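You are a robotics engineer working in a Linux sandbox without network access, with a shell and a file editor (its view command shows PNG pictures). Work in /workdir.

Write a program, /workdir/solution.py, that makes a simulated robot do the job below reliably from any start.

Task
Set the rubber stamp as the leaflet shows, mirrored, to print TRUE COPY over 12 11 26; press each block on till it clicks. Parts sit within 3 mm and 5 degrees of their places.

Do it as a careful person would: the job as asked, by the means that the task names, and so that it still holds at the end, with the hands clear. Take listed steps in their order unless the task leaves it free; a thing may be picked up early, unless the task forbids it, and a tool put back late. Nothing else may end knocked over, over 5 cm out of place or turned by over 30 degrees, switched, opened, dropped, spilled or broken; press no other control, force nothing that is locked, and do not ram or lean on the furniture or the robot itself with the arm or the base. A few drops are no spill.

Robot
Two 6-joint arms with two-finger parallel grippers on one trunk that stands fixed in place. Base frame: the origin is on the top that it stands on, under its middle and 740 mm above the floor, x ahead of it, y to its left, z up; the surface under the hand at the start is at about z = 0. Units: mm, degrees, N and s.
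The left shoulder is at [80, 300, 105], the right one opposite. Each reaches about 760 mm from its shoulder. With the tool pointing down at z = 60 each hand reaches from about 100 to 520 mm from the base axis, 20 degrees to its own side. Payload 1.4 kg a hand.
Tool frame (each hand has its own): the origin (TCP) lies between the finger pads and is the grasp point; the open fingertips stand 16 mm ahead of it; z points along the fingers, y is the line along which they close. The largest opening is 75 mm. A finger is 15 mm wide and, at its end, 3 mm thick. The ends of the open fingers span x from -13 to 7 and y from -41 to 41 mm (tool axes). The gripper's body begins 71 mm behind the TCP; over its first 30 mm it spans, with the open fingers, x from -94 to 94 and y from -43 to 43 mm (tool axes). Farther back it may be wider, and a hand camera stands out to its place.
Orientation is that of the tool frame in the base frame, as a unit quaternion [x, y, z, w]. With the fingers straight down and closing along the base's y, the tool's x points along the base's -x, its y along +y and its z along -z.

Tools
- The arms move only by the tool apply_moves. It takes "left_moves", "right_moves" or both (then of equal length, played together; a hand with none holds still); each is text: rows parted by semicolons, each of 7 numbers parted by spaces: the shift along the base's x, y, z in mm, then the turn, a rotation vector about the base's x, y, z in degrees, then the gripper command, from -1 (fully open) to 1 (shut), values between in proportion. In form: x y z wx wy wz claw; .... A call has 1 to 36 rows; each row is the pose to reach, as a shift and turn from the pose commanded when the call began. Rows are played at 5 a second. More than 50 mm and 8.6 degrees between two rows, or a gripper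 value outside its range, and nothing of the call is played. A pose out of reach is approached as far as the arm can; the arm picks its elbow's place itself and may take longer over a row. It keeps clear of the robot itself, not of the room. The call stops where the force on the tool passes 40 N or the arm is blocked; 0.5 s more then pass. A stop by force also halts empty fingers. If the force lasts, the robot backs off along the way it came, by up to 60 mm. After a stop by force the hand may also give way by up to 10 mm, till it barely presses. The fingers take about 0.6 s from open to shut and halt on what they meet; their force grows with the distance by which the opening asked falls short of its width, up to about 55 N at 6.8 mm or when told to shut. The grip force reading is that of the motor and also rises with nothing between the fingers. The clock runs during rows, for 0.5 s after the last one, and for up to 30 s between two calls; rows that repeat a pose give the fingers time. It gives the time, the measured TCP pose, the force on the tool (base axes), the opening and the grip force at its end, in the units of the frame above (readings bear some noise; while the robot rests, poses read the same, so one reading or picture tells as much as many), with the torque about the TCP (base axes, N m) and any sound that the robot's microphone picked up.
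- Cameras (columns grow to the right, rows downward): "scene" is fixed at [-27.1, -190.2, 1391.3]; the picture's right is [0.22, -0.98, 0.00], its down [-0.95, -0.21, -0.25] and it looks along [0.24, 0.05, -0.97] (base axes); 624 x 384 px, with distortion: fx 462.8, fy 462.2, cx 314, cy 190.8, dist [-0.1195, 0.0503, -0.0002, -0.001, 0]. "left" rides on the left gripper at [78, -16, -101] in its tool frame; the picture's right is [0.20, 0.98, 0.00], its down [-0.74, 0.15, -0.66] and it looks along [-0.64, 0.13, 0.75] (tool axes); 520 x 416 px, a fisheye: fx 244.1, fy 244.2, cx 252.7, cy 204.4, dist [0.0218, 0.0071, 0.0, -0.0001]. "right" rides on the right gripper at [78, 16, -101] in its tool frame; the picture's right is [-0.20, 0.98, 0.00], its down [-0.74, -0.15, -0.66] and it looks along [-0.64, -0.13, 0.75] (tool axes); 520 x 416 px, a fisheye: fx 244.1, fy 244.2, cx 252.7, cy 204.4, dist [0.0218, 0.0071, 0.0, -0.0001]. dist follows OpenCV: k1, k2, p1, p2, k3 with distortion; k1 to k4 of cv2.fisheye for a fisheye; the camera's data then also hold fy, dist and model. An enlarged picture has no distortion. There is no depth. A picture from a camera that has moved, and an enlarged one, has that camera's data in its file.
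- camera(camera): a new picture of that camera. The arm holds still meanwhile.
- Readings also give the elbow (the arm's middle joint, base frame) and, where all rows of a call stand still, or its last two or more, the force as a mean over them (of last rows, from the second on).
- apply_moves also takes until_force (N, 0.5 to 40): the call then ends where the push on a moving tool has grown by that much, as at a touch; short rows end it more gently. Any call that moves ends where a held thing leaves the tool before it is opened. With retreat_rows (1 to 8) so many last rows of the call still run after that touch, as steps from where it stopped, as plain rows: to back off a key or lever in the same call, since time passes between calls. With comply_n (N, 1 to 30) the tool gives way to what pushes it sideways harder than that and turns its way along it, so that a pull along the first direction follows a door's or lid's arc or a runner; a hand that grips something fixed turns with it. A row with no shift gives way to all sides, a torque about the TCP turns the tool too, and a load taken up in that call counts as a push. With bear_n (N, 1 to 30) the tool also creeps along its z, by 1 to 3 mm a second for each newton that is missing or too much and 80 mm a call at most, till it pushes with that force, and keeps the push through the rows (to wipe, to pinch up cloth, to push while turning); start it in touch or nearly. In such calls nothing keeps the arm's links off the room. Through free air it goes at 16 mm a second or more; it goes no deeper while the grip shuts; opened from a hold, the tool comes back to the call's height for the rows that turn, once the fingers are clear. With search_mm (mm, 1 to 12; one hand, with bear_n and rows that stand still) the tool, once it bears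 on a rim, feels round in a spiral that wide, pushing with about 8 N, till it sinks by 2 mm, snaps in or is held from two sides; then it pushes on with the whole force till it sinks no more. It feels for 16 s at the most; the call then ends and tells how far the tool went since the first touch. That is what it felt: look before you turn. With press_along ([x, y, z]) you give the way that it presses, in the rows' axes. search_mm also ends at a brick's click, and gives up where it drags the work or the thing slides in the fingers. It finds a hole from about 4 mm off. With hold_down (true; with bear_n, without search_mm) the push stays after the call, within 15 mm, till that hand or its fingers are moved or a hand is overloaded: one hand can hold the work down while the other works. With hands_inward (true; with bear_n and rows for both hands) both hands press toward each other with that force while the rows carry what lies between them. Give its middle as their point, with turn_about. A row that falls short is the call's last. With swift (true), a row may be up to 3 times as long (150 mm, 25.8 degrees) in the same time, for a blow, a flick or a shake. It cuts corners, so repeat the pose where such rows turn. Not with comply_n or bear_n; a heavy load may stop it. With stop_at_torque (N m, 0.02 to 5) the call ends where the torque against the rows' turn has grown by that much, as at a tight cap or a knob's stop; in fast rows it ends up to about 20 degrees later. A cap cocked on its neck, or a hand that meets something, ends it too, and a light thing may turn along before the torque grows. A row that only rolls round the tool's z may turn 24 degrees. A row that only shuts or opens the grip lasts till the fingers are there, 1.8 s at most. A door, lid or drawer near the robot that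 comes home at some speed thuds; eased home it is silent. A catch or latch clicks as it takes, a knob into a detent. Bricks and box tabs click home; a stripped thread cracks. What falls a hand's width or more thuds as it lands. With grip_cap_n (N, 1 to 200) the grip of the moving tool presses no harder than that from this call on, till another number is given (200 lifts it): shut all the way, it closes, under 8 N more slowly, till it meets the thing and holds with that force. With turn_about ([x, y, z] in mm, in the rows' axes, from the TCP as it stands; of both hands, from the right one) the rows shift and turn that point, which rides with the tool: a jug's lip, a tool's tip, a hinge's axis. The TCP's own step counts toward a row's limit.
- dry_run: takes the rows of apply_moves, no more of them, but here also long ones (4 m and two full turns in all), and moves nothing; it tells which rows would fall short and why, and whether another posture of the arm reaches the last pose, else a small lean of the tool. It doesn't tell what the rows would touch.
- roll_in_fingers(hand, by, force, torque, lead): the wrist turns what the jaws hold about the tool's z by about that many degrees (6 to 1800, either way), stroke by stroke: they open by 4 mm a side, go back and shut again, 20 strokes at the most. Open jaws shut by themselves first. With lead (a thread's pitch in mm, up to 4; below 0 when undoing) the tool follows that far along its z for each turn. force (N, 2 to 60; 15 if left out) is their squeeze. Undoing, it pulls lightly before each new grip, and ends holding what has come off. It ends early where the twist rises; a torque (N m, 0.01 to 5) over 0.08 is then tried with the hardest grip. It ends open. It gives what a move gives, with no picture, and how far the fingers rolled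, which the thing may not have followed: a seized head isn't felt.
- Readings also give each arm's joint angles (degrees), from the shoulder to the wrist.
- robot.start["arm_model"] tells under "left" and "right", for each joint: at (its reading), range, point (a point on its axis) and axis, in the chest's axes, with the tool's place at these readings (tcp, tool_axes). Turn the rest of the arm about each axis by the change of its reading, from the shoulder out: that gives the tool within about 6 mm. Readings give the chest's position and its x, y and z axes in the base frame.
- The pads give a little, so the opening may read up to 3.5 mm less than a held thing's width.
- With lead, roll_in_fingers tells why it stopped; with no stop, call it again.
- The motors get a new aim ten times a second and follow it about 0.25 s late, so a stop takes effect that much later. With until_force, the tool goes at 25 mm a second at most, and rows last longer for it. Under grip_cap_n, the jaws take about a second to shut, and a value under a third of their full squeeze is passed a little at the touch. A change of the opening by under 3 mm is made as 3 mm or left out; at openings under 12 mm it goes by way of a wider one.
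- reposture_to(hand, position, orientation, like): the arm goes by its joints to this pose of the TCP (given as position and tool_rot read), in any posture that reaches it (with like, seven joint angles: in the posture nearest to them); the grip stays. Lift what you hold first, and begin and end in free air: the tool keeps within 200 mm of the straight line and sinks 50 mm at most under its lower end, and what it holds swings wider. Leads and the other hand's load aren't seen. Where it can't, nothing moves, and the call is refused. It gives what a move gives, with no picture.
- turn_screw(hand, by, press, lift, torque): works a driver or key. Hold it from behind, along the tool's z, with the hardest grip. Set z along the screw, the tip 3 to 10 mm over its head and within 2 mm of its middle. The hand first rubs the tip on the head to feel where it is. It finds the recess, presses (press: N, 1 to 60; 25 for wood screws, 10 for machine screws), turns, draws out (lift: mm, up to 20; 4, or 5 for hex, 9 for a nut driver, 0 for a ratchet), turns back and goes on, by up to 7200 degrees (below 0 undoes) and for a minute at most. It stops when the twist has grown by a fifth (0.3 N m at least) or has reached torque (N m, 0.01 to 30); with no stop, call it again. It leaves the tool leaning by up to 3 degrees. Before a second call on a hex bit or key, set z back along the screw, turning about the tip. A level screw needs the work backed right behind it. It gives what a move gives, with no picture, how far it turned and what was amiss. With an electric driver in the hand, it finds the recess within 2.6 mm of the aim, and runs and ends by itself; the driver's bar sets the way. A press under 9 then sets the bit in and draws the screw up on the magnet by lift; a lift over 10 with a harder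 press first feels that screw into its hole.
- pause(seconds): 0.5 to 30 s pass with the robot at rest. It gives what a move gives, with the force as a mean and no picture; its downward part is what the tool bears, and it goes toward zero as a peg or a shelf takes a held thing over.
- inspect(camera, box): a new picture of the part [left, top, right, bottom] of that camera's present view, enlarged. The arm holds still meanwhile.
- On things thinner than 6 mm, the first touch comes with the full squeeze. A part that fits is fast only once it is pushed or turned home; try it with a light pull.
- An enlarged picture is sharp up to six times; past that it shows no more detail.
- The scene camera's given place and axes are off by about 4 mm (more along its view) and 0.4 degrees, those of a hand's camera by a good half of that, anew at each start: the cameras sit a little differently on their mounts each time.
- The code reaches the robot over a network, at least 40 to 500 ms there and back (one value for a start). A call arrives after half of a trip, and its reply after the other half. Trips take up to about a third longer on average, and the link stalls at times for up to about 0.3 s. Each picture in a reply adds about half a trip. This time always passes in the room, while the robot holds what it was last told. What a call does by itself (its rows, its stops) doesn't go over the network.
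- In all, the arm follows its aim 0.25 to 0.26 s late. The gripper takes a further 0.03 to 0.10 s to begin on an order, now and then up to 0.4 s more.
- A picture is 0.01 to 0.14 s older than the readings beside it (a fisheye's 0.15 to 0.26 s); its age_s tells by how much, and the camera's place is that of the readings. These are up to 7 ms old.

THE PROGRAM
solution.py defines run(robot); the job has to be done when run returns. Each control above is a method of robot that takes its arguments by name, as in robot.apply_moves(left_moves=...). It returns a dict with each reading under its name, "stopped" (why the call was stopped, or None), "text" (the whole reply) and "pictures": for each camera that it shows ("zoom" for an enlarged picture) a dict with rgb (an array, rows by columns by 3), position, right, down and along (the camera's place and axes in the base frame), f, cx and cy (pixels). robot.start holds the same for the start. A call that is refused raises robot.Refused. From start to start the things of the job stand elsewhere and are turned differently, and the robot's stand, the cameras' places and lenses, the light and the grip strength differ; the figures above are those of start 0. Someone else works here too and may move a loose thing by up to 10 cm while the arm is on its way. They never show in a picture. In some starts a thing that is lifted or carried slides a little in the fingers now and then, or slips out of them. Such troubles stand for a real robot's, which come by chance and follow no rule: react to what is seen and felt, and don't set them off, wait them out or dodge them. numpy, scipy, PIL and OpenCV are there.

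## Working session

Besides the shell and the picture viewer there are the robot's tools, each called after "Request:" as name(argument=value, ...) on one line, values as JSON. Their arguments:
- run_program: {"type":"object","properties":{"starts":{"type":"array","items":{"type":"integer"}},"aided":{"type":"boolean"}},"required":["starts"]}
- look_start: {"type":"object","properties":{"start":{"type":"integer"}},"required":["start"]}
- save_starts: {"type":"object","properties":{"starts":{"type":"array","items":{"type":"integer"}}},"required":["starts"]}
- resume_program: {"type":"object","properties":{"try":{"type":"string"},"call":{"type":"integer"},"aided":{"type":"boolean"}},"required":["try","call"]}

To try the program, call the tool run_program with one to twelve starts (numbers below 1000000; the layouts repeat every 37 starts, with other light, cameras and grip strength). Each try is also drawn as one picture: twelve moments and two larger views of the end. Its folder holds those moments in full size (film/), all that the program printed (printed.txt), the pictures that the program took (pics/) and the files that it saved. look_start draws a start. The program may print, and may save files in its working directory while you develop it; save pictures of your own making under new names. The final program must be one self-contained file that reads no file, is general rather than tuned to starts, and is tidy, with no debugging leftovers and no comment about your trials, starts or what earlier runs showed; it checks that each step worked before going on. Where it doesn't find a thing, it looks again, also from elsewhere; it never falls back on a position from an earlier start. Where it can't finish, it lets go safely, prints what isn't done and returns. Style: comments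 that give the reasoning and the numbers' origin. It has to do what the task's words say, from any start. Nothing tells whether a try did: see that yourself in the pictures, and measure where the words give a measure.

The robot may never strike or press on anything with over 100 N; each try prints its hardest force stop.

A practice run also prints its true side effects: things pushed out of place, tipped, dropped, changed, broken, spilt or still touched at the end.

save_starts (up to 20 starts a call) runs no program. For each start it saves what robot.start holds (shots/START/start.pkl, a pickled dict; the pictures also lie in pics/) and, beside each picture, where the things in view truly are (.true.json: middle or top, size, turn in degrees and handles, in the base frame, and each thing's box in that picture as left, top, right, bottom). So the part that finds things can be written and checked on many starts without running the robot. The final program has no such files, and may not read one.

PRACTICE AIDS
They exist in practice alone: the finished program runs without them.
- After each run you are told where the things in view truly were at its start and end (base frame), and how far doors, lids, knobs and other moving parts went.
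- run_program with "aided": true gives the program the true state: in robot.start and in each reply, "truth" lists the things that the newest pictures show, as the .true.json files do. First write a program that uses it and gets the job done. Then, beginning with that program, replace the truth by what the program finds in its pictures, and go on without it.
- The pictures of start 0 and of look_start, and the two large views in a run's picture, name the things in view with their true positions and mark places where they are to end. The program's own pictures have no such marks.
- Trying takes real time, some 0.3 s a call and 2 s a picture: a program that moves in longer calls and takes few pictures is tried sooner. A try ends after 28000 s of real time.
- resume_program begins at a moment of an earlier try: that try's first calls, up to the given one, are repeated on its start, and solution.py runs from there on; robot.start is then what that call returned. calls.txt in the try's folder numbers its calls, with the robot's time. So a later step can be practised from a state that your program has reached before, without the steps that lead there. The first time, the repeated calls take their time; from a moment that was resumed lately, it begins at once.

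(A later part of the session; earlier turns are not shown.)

Request:
run_program(starts=[159,160,161,162,163,164,165,166,167,168,169,170])

```text
start 159: the program ran to its end; ended at 1328 s after 711 calls; force stops 0; side effects: none; picture: runs/036_start159/film.png
truly, at the start (base frame, mm): letter t block middle [426.0, -167.0, 7.0], turned -77.0 degrees; letter r block middle [310.0, -211.0, 7.0], turned -28.0 degrees; letter u block middle [235.0, 163.0, 7.0], turned 37.0 degrees; letter e block middle [241.0, -311.0, 7.0], turned 73.0 degrees; letter c block middle [184.0, -281.0, 7.0], turned -68.0 degrees; letter o block middle [478.0, 192.0, 7.0], turned -151.0 degrees; letter p block middle [170.0, -213.0, 7.0], turned -90.0 degrees; letter y block middle [376.0, -137.0, 7.0], turned -48.0 degrees; figure one block middle [266.0, -203.0, 7.0], turned 14.0 degrees; figure two block middle [449.0, 71.0, 7.0], turned 177.0 degrees; figure one block middle [420.0, -120.0, 7.0], turned 94.0 degrees; figure one block middle [242.0, -244.0, 7.0], turned -13.0 degrees; figure two block middle [148.0, -117.0, 7.0], turned -141.0 degrees; figure six block middle [370.0, -44.0, 7.0], turned 56.0 degrees; stamp mount middle [274.0, -73.0, 51.0], turned -99.0 degrees; leaflet middle [609.0, -98.0, 133.0], turned -96.0 degrees
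truly, at the end (base frame, mm): letter t block middle [284.0, -136.0, 91.0], turned -99.0 degrees; letter r block middle [287.0, -120.0, 91.0], turned -99.0 degrees; letter u block middle [289.0, -105.0, 91.0], turned -99.0 degrees; letter e block middle [292.0, -89.0, 91.0], turned -99.0 degrees; letter c block middle [296.0, -63.0, 91.0], turned -99.0 degrees; letter o block middle [299.0, -48.0, 91.0], turned -100.0 degrees; letter p block middle [301.0, -32.0, 91.0], turned -99.0 degrees; letter y block middle [304.0, -16.0, 91.0], turned -99.0 degrees; figure one block middle [253.0, -78.0, 91.0], turned -99.0 degrees; figure two block middle [260.0, -37.0, 91.0], turned -99.0 degrees; figure one block middle [256.0, -62.0, 91.0], turned -100.0 degrees; figure one block middle [247.0, -119.0, 91.0], turned -99.0 degrees; figure two block middle [249.0, -103.0, 91.0], turned -100.0 degrees; figure six block middle [262.0, -21.0, 91.0], turned -99.0 degrees; stamp mount middle [274.0, -73.0, 51.0], turned -99.0 degrees
The stamp is set: all 14 blocks have clicked home and read right.

start 160: the program ran to its end; ended at 1632 s after 802 calls; force stops 0; side effects: none; picture: runs/036_start160/film.png
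truly, at the start (base frame, mm): letter t block middle [392.0, -135.0, 7.0], turned 89.0 degrees; letter r block middle [139.0, -235.0, 7.0], turned 41.0 degrees; letter u block middle [248.0, 143.0, 7.0], turned -113.0 degrees; letter e block middle [199.0, 21.0, 7.0], turned -150.0 degrees; letter c block middle [396.0, -493.0, 7.0], turned -103.0 degrees; letter o block middle [404.0, -49.0, 7.0], turned -110.0 degrees; letter p block middle [359.0, -309.0, 7.0], turned -28.0 degrees; letter y block middle [112.0, -31.0, 7.0], turned 176.0 degrees; figure one block middle [163.0, -94.0, 7.0], turned 120.0 degrees; figure two block middle [304.0, -271.0, 7.0], turned 131.0 degrees; figure one block middle [202.0, -210.0, 7.0], turned -111.0 degrees; figure one block middle [346.0, -262.0, 7.0], turned -13.0 degrees; figure two block middle [116.0, -92.0, 7.0], turned 35.0 degrees; figure six block middle [272.0, 50.0, 7.0], turned -103.0 degrees; leaflet middle [588.0, -226.0, 133.0], turned -94.0 degrees; stamp mount middle [283.0, -129.0, 51.0], turned -92.0 degrees
truly, at the end (base frame, mm): letter t block middle [300.0, -191.0, 91.0], turned -92.0 degrees; letter r block middle [300.0, -175.0, 91.0], turned -92.0 degrees; letter u block middle [301.0, -159.0, 91.0], turned -92.0 degrees; letter e block middle [302.0, -143.0, 91.0], turned -92.0 degrees; letter c block middle [303.0, -117.0, 91.0], turned -92.0 degrees; letter o block middle [303.0, -101.0, 91.0], turned -92.0 degrees; letter p block middle [304.0, -85.0, 91.0], turned -92.0 degrees; letter y block middle [305.0, -69.0, 91.0], turned -92.0 degrees; figure one block middle [262.0, -120.0, 91.0], turned -92.0 degrees; figure two block middle [261.0, -162.0, 91.0], turned -92.0 degrees; figure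 one block middle [260.0, -178.0, 91.0], turned -91.0 degrees; figure one block middle [262.0, -136.0, 91.0], turned -92.0 degrees; figure two block middle [263.0, -95.0, 91.0], turned -93.0 degrees; figure six block middle [264.0, -79.0, 91.0], turned -92.0 degrees; stamp mount middle [282.0, -129.0, 51.0], turned -92.0 degrees; leaflet middle [588.0, -226.0, 133.0], turned -94.0 degrees
The stamp is set: all 14 blocks have clicked home and read right.

start 161: the program ran to its end; ended at 1309 s after 764 calls; force stops 0; side effects: none; picture: runs/036_start161/film.png
truly, at the start (base frame, mm): letter t block middle [266.0, -323.0, 7.0], turned -132.0 degrees; letter r block middle [363.0, 142.0, 7.0], turned 173.0 degrees; letter u block middle [331.0, 212.0, 7.0], turned 2.0 degrees; letter e block middle [193.0, -54.0, 7.0], turned -129.0 degrees; letter c block middle [113.0, -53.0, 7.0], turned -134.0 degrees; letter o block middle [186.0, 199.0, 7.0], turned -178.0 degrees; letter p block middle [372.0, -207.0, 7.0], turned 126.0 degrees; letter y block middle [390.0, -5.0, 7.0], turned -100.0 degrees; figure one block middle [345.0, -112.0, 7.0], turned 12.0 degrees; figure two block middle [318.0, 254.0, 7.0], turned -3.0 degrees; figure one block middle [261.0, -240.0, 7.0], turned -11.0 degrees; figure one block middle [308.0, -141.0, 7.0], turned -153.0 degrees; figure two block middle [413.0, 185.0, 7.0], turned 172.0 degrees; figure six block middle [446.0, 133.0, 7.0], turned -53.0 degrees; leaflet middle [597.0, 74.0, 133.0], turned -82.0 degrees; stamp mount middle [281.0, 16.0, 51.0], turned -84.0 degrees
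truly, at the end (base frame, mm): letter t block middle [307.0, -42.0, 91.0], turned -84.0 degrees; letter r block middle [305.0, -27.0, 91.0], turned -84.0 degrees; letter u block middle [304.0, -11.0, 91.0], turned -85.0 degrees; letter e block middle [302.0, 5.0, 91.0], turned -83.0 degrees; letter c block middle [300.0, 31.0, 91.0], turned -84.0 degrees; letter o block middle [298.0, 47.0, 91.0], turned -85.0 degrees; letter p block middle [296.0, 63.0, 91.0], turned -84.0 degrees; letter y block middle [295.0, 79.0, 91.0], turned -85.0 degrees; figure one block middle [260.0, 22.0, 91.0], turned -84.0 degrees; figure two block middle [258.0, 47.0, 91.0], turned -85.0 degrees; figure one block middle [266.0, -35.0, 91.0], turned -83.0 degrees; figure one block middle [262.0, 6.0, 91.0], turned -84.0 degrees; figure two block middle [265.0, -19.0, 91.0], turned -85.0 degrees; figure six block middle [256.0, 63.0, 91.0], turned -85.0 degrees; stamp mount middle [281.0, 16.0, 51.0], turned -84.0 degrees
The stamp is set: all 14 blocks have clicked home and read right.

start 162: the program ran to its end; ended at 1462 s after 762 calls; force stops 0; side effects: none; picture: runs/036_start162/film.png
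truly, at the start (base frame, mm): letter t block middle [340.0, 84.0, 7.0], turned 136.0 degrees; letter r block middle [216.0, 126.0, 7.0], turned -174.0 degrees; letter u block middle [82.0, 51.0, 7.0], turned -159.0 degrees; letter e block middle [249.0, -226.0, 7.0], turned 14.0 degrees; letter c block middle [192.0, -165.0, 7.0], turned 64.0 degrees; letter o block middle [106.0, -175.0, 7.0], turned 35.0 degrees; letter p block middle [139.0, -1.0, 7.0], turned -109.0 degrees; letter y block middle [328.0, -38.0, 7.0], turned -178.0 degrees; figure one block middle [58.0, -64.0, 7.0], turned 114.0 degrees; figure two block middle [332.0, 29.0, 7.0], turned -8.0 degrees; figure one block middle [80.0, -134.0, 7.0], turned 66.0 degrees; figure one block middle [233.0, -187.0, 7.0], turned -12.0 degrees; figure two block middle [250.0, 354.0, 7.0], turned 102.0 degrees; leaflet middle [527.0, -100.0, 133.0], turned -89.0 degrees; stamp mount middle [225.0, -21.0, 51.0], turned -93.0 degrees
truly, at the end (base frame, mm): letter t block middle [241.0, -83.0, 91.0], turned -93.0 degrees; letter r block middle [242.0, -67.0, 91.0], turned -93.0 degrees; letter u block middle [243.0, -51.0, 91.0], turned -92.0 degrees; letter e block middle [244.0, -35.0, 91.0], turned -93.0 degrees; letter c block middle [245.0, -9.0, 91.0], turned -93.0 degrees; letter o block middle [246.0, 7.0, 91.0], turned -93.0 degrees; letter p block middle [247.0, 23.0, 91.0], turned -92.0 degrees; letter y block middle [247.0, 39.0, 91.0], turned -93.0 degrees; figure one block middle [205.0, -12.0, 91.0], turned -93.0 degrees; figure two block middle [203.0, -54.0, 91.0], turned -93.0 degrees; figure one block middle [202.0, -70.0, 91.0], turned -92.0 degrees; figure one block middle [204.0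, -28.0, 91.0], turned -93.0 degrees; figure two block middle [206.0, 13.0, 91.0], turned -93.0 degrees; figure six block middle [207.0, 29.0, 91.0], turned -93.0 degrees; stamp mount middle [224.0, -21.0, 51.0], turned -93.0 degrees; leaflet middle [527.0, -100.0, 133.0], turned -89.0 degrees
The stamp is set: all 14 blocks have clicked home and read right.

start 163: the program ran to its end; ended at 1596 s after 767 calls; force stops 0; side effects: none; picture: runs/036_start163/film.png
truly, at the start (base frame, mm): letter t block middle [405.0, -142.0, 7.0], turned -73.0 degrees; letter r block middle [132.0, 158.0, 7.0], turned 13.0 degrees; letter u block middle [222.0, 129.0, 7.0], turned 21.0 degrees; letter e block middle [426.0, -64.0, 7.0], turned -132.0 degrees; letter c block middle [377.0, -30.0, 7.0], turned 6.0 degrees; letter o block middle [282.0, 134.0, 7.0], turned -42.0 degrees; letter p block middle [421.0, -304.0, 7.0], turned 114.0 degrees; letter y block middle [52.0, 67.0, 7.0], turned -16.0 degrees; figure one block middle [226.0, -90.0, 7.0], turned -59.0 degrees; figure two block middle [351.0, 30.0, 7.0], turned -83.0 degrees; figure one block middle [190.0, -329.0, 7.0], turned 80.0 degrees; figure one block middle [194.0, -217.0, 7.0], turned -145.0 degrees; figure two block middle [289.0, 182.0, 7.0], turned -45.0 degrees; figure six block middle [237.0, -166.0, 7.0], turned -38.0 degrees; stamp mount middle [290.0, -50.0, 51.0], turned -77.0 degrees; leaflet middle [585.0, 29.0, 133.0], turned -81.0 degrees
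truly, at the end (base frame, mm): letter t block middle [323.0, -105.0, 91.0], turned -76.0 degrees; letter r block middle [320.0, -89.0, 91.0], turned -76.0 degrees; letter u block middle [316.0, -73.0, 91.0], turned -77.0 degrees; letter e block middle [312.0, -58.0, 91.0], turned -76.0 degrees; letter c block middle [306.0, -33.0, 91.0], turned -76.0 degrees; letter o block middle [302.0, -17.0, 91.0], turned -76.0 degrees; letter p block middle [299.0, -2.0, 91.0], turned -76.0 degrees; letter y block middle [295.0, 14.0, 91.0], turned -76.0 degrees; figure one block middle [272.0, -62.0, 91.0], turned -77.0 degrees; figure two block middle [278.0, -87.0, 91.0], turned -77.0 degrees; figure one block middle [282.0, -103.0, 91.0], turned -76.0 degrees; figure one block middle [268.0, -47.0, 91.0], turned -77.0 degrees; figure two block middle [262.0, -22.0, 91.0], turned -77.0 degrees; figure six block middle [259.0, -6.0, 91.0], turned -77.0 degrees; stamp mount middle [290.0, -50.0, 51.0], turned -77.0 degrees
The stamp is set: all 14 blocks have clicked home and read right.

start 164: the program ran to its end; ended at 1408 s after 670 calls; force stops 0; side effects: none; picture: runs/036_start164/film.png
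truly, at the start (base frame, mm): letter t block middle [300.0, -374.0, 7.0], turned -180.0 degrees; letter r block middle [190.0, -147.0, 7.0], turned -40.0 degrees; letter u block middle [396.0, 96.0, 7.0], turned 63.0 degrees; letter e block middle [70.0, 23.0, 7.0], turned -19.0 degrees; letter c block middle [178.0, -289.0, 7.0], turned 51.0 degrees; letter o block middle [259.0, 147.0, 7.0], turned -79.0 degrees; letter p block middle [369.0, 18.0, 7.0], turned -146.0 degrees; letter y block middle [244.0, 89.0, 7.0], turned 76.0 degrees; figure one block middle [299.0, 112.0, 7.0], turned 101.0 degrees; figure two block middle [242.0, -259.0, 7.0], turned 17.0 degrees; figure one block middle [373.0, -55.0, 7.0], turned -143.0 degrees; figure one block middle [168.0, -58.0, 7.0], turned 162.0 degrees; figure two block middle [199.0, 38.0, 7.0], turned -72.0 degrees; figure six block middle [170.0, 140.0, 7.0], turned 107.0 degrees; stamp mount middle [267.0, -83.0, 51.0], turned -86.0 degrees; leaflet middle [568.0, -64.0, 133.0], turned -89.0 degrees
truly, at the end (base frame, mm): letter t block middle [290.0, -143.0, 91.0], turned -85.0 degrees; letter r block middle [289.0, -127.0, 91.0], turned -86.0 degrees; letter u block middle [288.0, -111.0, 91.0], turned -86.0 degrees; letter e block middle [287.0, -95.0, 91.0], turned -86.0 degrees; letter c block middle [285.0, -69.0, 91.0], turned -86.0 degrees; letter o block middle [284.0, -54.0, 91.0], turned -86.0 degrees; letter p block middle [283.0, -38.0, 91.0], turned -86.0 degrees; letter y block middle [282.0, -22.0, 91.0], turned -86.0 degrees; figure one block middle [246.0, -77.0, 91.0], turned -86.0 degrees; figure two block middle [248.0, -119.0, 91.0], turned -85.0 degrees; figure one block middle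 [247.0, -93.0, 91.0], turned -86.0 degrees; figure one block middle [249.0, -134.0, 91.0], turned -85.0 degrees; figure two block middle [244.0, -51.0, 91.0], turned -86.0 degrees; figure six block middle [243.0, -36.0, 91.0], turned -86.0 degrees; stamp mount middle [266.0, -84.0, 51.0], turned -86.0 degrees; leaflet middle [568.0, -64.0, 133.0], turned -89.0 degrees
The stamp is set: all 14 blocks have clicked home and read right.

start 165: the program ran to its end; ended at 1199 s after 690 calls; force stops 0; side effects: none; picture: runs/036_start165/film.png
truly, at the start (base frame, mm): letter t block middle [163.0, 115.0, 7.0], turned -114.0 degrees; letter r block middle [147.0, 289.0, 7.0], turned -89.0 degrees; letter u block middle [334.0, -90.0, 7.0], turned 124.0 degrees; letter e block middle [167.0, -83.0, 7.0], turned -35.0 degrees; letter c block middle [307.0, -148.0, 7.0], turned -59.0 degrees; letter o block middle [451.0, 250.0, 7.0], turned 160.0 degrees; letter p block middle [416.0, 74.0, 7.0], turned 48.0 degrees; letter y block middle [185.0, -29.0, 7.0], turned 169.0 degrees; figure one block middle [208.0, -272.0, 7.0], turned -148.0 degrees; figure two block middle [197.0, 197.0, 7.0], turned 9.0 degrees; figure one block middle [203.0, -193.0, 7.0], turned 99.0 degrees; figure one block middle [247.0, -152.0, 7.0], turned -160.0 degrees; figure two block middle [440.0, 10.0, 7.0], turned 72.0 degrees; figure six block middle [449.0, 187.0, 7.0], turned -174.0 degrees; leaflet middle [567.0, -149.0, 133.0], turned -92.0 degrees; stamp mount middle [268.0, 2.0, 51.0], turned -98.0 degrees
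truly, at the end (base frame, mm): letter t block middle [279.0, -61.0, 91.0], turned -97.0 degrees; letter r block middle [281.0, -45.0, 91.0], turned -98.0 degrees; letter u block middle [283.0, -29.0, 91.0], turned -97.0 degrees; letter e block middle [285.0, -13.0, 91.0], turned -97.0 degrees; letter c block middle [289.0, 12.0, 91.0], turned -97.0 degrees; letter o block middle [291.0, 28.0, 91.0], turned -98.0 degrees; letter p block middle [293.0, 44.0, 91.0], turned -97.0 degrees; letter y block middle [296.0, 60.0, 91.0], turned -98.0 degrees; figure one block middle [241.0, -44.0, 91.0], turned -97.0 degrees; figure two block middle [252.0, 38.0, 91.0], turned -98.0 degrees; figure one block middle [249.0, 13.0, 91.0], turned -98.0 degrees; figure one block middle [246.0, -3.0, 91.0], turned -98.0 degrees; figure two block middle [243.0, -28.0, 91.0], turned -98.0 degrees; figure six block middle [254.0, 54.0, 91.0], turned -98.0 degrees; stamp mount middle [267.0, 2.0, 51.0], turned -98.0 degrees; leaflet middle [567.0, -149.0, 133.0], turned -92.0 degrees
The stamp is set: all 14 blocks have clicked home and read right.

start 166: the program ran to its end; ended at 1558 s after 884 calls; force stops 0; side effects: none; picture: runs/036_start166/film.png
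truly, at the start (base frame, mm): letter t block middle [225.0, 163.0, 7.0], turned -94.0 degrees; letter r block middle [541.0, 142.0, 7.0], turned -109.0 degrees; letter u block middle [644.0, 314.0, 7.0], turned -112.0 degrees; letter e block middle [345.0, 19.0, 7.0], turned -6.0 degrees; letter c block middle [105.0, 56.0, 7.0], turned -103.0 degrees; letter o block middle [313.0, 415.0, 7.0], turned 105.0 degrees; letter p block middle [492.0, 119.0, 7.0], turned -136.0 degrees; letter y block middle [574.0, 383.0, 7.0], turned -60.0 degrees; figure one block middle [127.0, 121.0, 7.0], turned 152.0 degrees; figure two block middle [571.0, 462.0, 7.0], turned 16.0 degrees; figure one block middle [434.0, 11.0, 7.0], turned 167.0 degrees; figure one block middle [247.0, -56.0, 7.0], turned -146.0 degrees; figure two block middle [326.0, 246.0, 7.0], turned -5.0 degrees; figure six block middle [455.0, 87.0, 7.0], turned 67.0 degrees; stamp mount middle [422.0, 184.0, 51.0], turned -144.0 degrees; leaflet middle [678.0, -11.0, 133.0], turned -140.0 degrees
truly, at the end (base frame, mm): letter t block middle [384.0, 133.0, 91.0], turned -144.0 degrees; letter r block middle [397.0, 142.0, 91.0], turned -144.0 degrees; letter u block middle [410.0, 152.0, 91.0], turned -144.0 degrees; letter e block middle [423.0, 161.0, 91.0], turned -144.0 degrees; letter c block middle [444.0, 176.0, 91.0], turned -144.0 degrees; letter o block middle [457.0, 185.0, 91.0], turned -144.0 degrees; letter p block middle [470.0, 195.0, 91.0], turned -144.0 degrees; letter y block middle [483.0, 204.0, 91.0], turned -144.0 degrees; figure one block middle [404.0, 196.0, 91.0], turned -144.0 degrees; figure two block middle [437.0, 221.0, 91.0], turned -145.0 degrees; figure one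 block middle [370.0, 172.0, 91.0], turned -144.0 degrees; figure one block middle [417.0, 206.0, 91.0], turned -144.0 degrees; figure two block middle [383.0, 181.0, 91.0], turned -144.0 degrees; figure six block middle [450.0, 230.0, 91.0], turned -144.0 degrees; stamp mount middle [422.0, 185.0, 51.0], turned -144.0 degrees
The stamp is set: all 14 blocks have clicked home and read right.

start 167: the program ran to its end; ended at 1372 s after 740 calls; force stops 1, the hardest at 40 N; side effects: none; picture: runs/036_start167/film.png
truly, at the start (base frame, mm): letter t block middle [458.0, 11.0, 7.0], turned -96.0 degrees; letter r block middle [374.0, -157.0, 7.0], turned -11.0 degrees; letter u block middle [207.0, -88.0, 7.0], turned -58.0 degrees; letter e block middle [153.0, 30.0, 7.0], turned -43.0 degrees; letter c block middle [423.0, 72.0, 7.0], turned 101.0 degrees; letter o block middle [471.0, -85.0, 7.0], turned -89.0 degrees; letter p block middle [209.0, 106.0, 7.0], turned 38.0 degrees; letter y block middle [433.0, 140.0, 7.0], turned -7.0 degrees; figure one block middle [420.0, -138.0, 7.0], turned -45.0 degrees; figure two block middle [211.0, -30.0, 7.0], turned -104.0 degrees; figure one block middle [209.0, -220.0, 7.0], turned 177.0 degrees; figure one block middle [156.0, -49.0, 7.0], turned -167.0 degrees; figure two block middle [241.0, 162.0, 7.0], turned -59.0 degrees; figure six block middle [254.0, -102.0, 7.0], turned 120.0 degrees; stamp mount middle [311.0, -3.0, 51.0], turned -78.0 degrees; leaflet middle [621.0, -13.0, 133.0], turned -76.0 degrees
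truly, at the end (base frame, mm): letter t block middle [343.0, -58.0, 91.0], turned -78.0 degrees; letter r block middle [340.0, -43.0, 91.0], turned -78.0 degrees; letter u block middle [336.0, -27.0, 91.0], turned -78.0 degrees; letter e block middle [333.0, -11.0, 91.0], turned -78.0 degrees; letter c block middle [328.0, 14.0, 91.0], turned -79.0 degrees; letter o block middle [325.0, 29.0, 91.0], turned -78.0 degrees; letter p block middle [322.0, 45.0, 91.0], turned -78.0 degrees; letter y block middle [318.0, 61.0, 91.0], turned -79.0 degrees; figure one block middle [293.0, -15.0, 91.0], turned -78.0 degrees; figure two block middle [298.0, -40.0, 91.0], turned -78.0 degrees; figure one block middle [302.0, -56.0, 91.0], turned -78.0 degrees; figure one block middle [290.0, 1.0, 91.0], turned -78.0 degrees; figure two block middle [285.0, 26.0, 91.0], turned -78.0 degrees; figure six block middle [281.0, 42.0, 91.0], turned -79.0 degrees; stamp mount middle [311.0, -3.0, 51.0], turned -78.0 degrees
The stamp is set: all 14 blocks have clicked home and read right.

start 168: the program ran to its end; ended at 1291 s after 718 calls; force stops 0; side effects: none; picture: runs/036_start168/film.png
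truly, at the start (base frame, mm): letter t block middle [420.0, -16.0, 7.0], turned -84.0 degrees; letter r block middle [200.0, 177.0, 7.0], turned 67.0 degrees; letter u block middle [125.0, -58.0, 7.0], turned 152.0 degrees; letter e block middle [202.0, -141.0, 7.0], turned 78.0 degrees; letter c block middle [214.0, -298.0, 7.0], turned 167.0 degrees; letter o block middle [235.0, 254.0, 7.0], turned 94.0 degrees; letter p block middle [374.0, -279.0, 7.0], turned -170.0 degrees; letter y block middle [151.0, 135.0, 7.0], turned -72.0 degrees; figure one block middle [354.0, 17.0, 7.0], turned 36.0 degrees; figure two block middle [383.0, 175.0, 7.0], turned -155.0 degrees; figure one block middle [394.0, -81.0, 7.0], turned 117.0 degrees; figure two block middle [179.0, -37.0, 7.0], turned -40.0 degrees; figure six block middle [370.0, 218.0, 7.0], turned 13.0 degrees; leaflet middle [560.0, 48.0, 133.0], turned -95.0 degrees; stamp mount middle [264.0, -15.0, 51.0], turned -90.0 degrees
truly, at the end (base frame, mm): letter t block middle [283.0, -75.0, 91.0], turned -89.0 degrees; letter r block middle [283.0, -59.0, 91.0], turned -90.0 degrees; letter u block middle [283.0, -43.0, 91.0], turned -90.0 degrees; letter e block middle [283.0, -27.0, 91.0], turned -90.0 degrees; letter c block middle [284.0, -2.0, 91.0], turned -90.0 degrees; letter o block middle [284.0, 14.0, 91.0], turned -91.0 degrees; letter p block middle [284.0, 30.0, 91.0], turned -90.0 degrees; letter y block middle [284.0, 46.0, 91.0], turned -90.0 degrees; figure one block middle [243.0, -6.0, 91.0], turned -90.0 degrees; figure two block middle [243.0, -48.0, 91.0], turned -90.0 degrees; figure one block middle [243.0, -64.0, 91.0], turned -90.0 degrees; figure one block middle [243.0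, -22.0, 91.0], turned -90.0 degrees; figure two block middle [244.0, 19.0, 91.0], turned -90.0 degrees; figure six block middle [244.0, 35.0, 91.0], turned -91.0 degrees; stamp mount middle [263.0, -15.0, 51.0], turned -90.0 degrees; leaflet middle [560.0, 48.0, 133.0], turned -95.0 degrees
The stamp is set: all 14 blocks have clicked home and read right.

start 169: the program ran to its end; ended at 1395 s after 761 calls; force stops 0; side effects: none; picture: runs/036_start169/film.png
truly, at the start (base frame, mm): letter t block middle [187.0, -250.0, 7.0], turned -155.0 degrees; letter r block middle [287.0, 115.0, 7.0], turned -58.0 degrees; letter u block middle [177.0, 166.0, 7.0], turned 52.0 degrees; letter e block middle [300.0, -258.0, 7.0], turned 92.0 degrees; letter c block middle [475.0, -82.0, 7.0], turned 34.0 degrees; letter o block middle [176.0, 6.0, 7.0], turned -62.0 degrees; letter p block middle [194.0, -83.0, 7.0], turned 114.0 degrees; letter y block middle [403.0, 94.0, 7.0], turned 145.0 degrees; figure one block middle [418.0, -36.0, 7.0], turned 75.0 degrees; figure two block middle [170.0, 84.0, 7.0], turned -16.0 degrees; figure one block middle [408.0, -144.0, 7.0], turned 155.0 degrees; figure one block middle [100.0, 8.0, 7.0], turned -160.0 degrees; figure two block middle [530.0, 231.0, 7.0], turned -177.0 degrees; figure six block middle [458.0, 88.0, 7.0], turned -101.0 degrees; stamp mount middle [302.0, -23.0, 51.0], turned -101.0 degrees; leaflet middle [632.0, -102.0, 133.0], turned -100.0 degrees
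truly, at the end (base frame, mm): letter t block middle [310.0, -87.0, 91.0], turned -100.0 degrees; letter r block middle [313.0, -72.0, 91.0], turned -101.0 degrees; letter u block middle [316.0, -56.0, 91.0], turned -101.0 degrees; letter e block middle [319.0, -40.0, 91.0], turned -100.0 degrees; letter c block middle [324.0, -15.0, 91.0], turned -100.0 degrees; letter o block middle [327.0, 1.0, 91.0], turned -101.0 degrees; letter p block middle [330.0, 16.0, 91.0], turned -101.0 degrees; letter y block middle [333.0, 32.0, 91.0], turned -102.0 degrees; figure one block middle [280.0, -28.0, 91.0], turned -100.0 degrees; figure two block middle [276.0, -53.0, 91.0], turned -101.0 degrees; figure one block middle [273.0, -69.0, 91.0], turned -100.0 degrees; figure one block middle [283.0, -12.0, 91.0], turned -101.0 degrees; figure two block middle [288.0, 13.0, 91.0], turned -102.0 degrees; figure six block middle [291.0, 29.0, 91.0], turned -101.0 degrees; stamp mount middle [302.0, -24.0, 51.0], turned -101.0 degrees
The stamp is set: all 14 blocks have clicked home and read right.

start 170: the program ran to its end; ended at 1329 s after 665 calls; force stops 0; side effects: none; picture: runs/036_start170/film.png
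truly, at the start (base frame, mm): letter t block middle [380.0, 53.0, 7.0], turned -166.0 degrees; letter r block middle [279.0, 120.0, 7.0], turned -167.0 degrees; letter u block middle [158.0, -50.0, 7.0], turned 105.0 degrees; letter e block middle [114.0, 18.0, 7.0], turned 1.0 degrees; letter c block middle [343.0, -376.0, 7.0], turned -70.0 degrees; letter o block middle [331.0, 197.0, 7.0], turned -128.0 degrees; letter y block middle [276.0, 197.0, 7.0], turned 17.0 degrees; figure one block middle [143.0, -243.0, 7.0], turned -33.0 degrees; figure two block middle [452.0, -113.0, 7.0], turned -100.0 degrees; figure one block middle [411.0, -31.0, 7.0], turned -23.0 degrees; figure one block middle [284.0, -330.0, 7.0], turned 73.0 degrees; figure two block middle [338.0, 260.0, 7.0], turned -88.0 degrees; figure six block middle [164.0, 73.0, 7.0], turned 44.0 degrees; leaflet middle [620.0, -180.0, 133.0], turned -87.0 degrees; stamp mount middle [297.0, -63.0, 51.0], turned -92.0 degrees
truly, at the end (base frame, mm): letter t block middle [315.0, -124.0, 91.0], turned -92.0 degrees; letter r block middle [315.0, -108.0, 91.0], turned -92.0 degrees; letter u block middle [316.0, -92.0, 91.0], turned -92.0 degrees; letter e block middle [316.0, -76.0, 91.0], turned -92.0 degrees; letter c block middle [317.0, -50.0, 91.0], turned -91.0 degrees; letter o block middle [317.0, -34.0, 91.0], turned -92.0 degrees; letter p block middle [318.0, -18.0, 91.0], turned -91.0 degrees; letter y block middle [318.0, -2.0, 91.0], turned -91.0 degrees; figure one block middle [276.0, -70.0, 91.0], turned -92.0 degrees; figure two block middle [276.0, -96.0, 91.0], turned -91.0 degrees; figure one block middle [277.0, -54.0, 91.0], turned -92.0 degrees; figure one block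 middle [275.0, -112.0, 91.0], turned -91.0 degrees; figure two block middle [278.0, -28.0, 91.0], turned -92.0 degrees; figure six block middle [278.0, -12.0, 91.0], turned -92.0 degrees; stamp mount middle [297.0, -63.0, 51.0], turned -92.0 degrees; leaflet middle [620.0, -180.0, 133.0], turned -87.0 degrees
The stamp is set: all 14 blocks have clicked home and read right.
```

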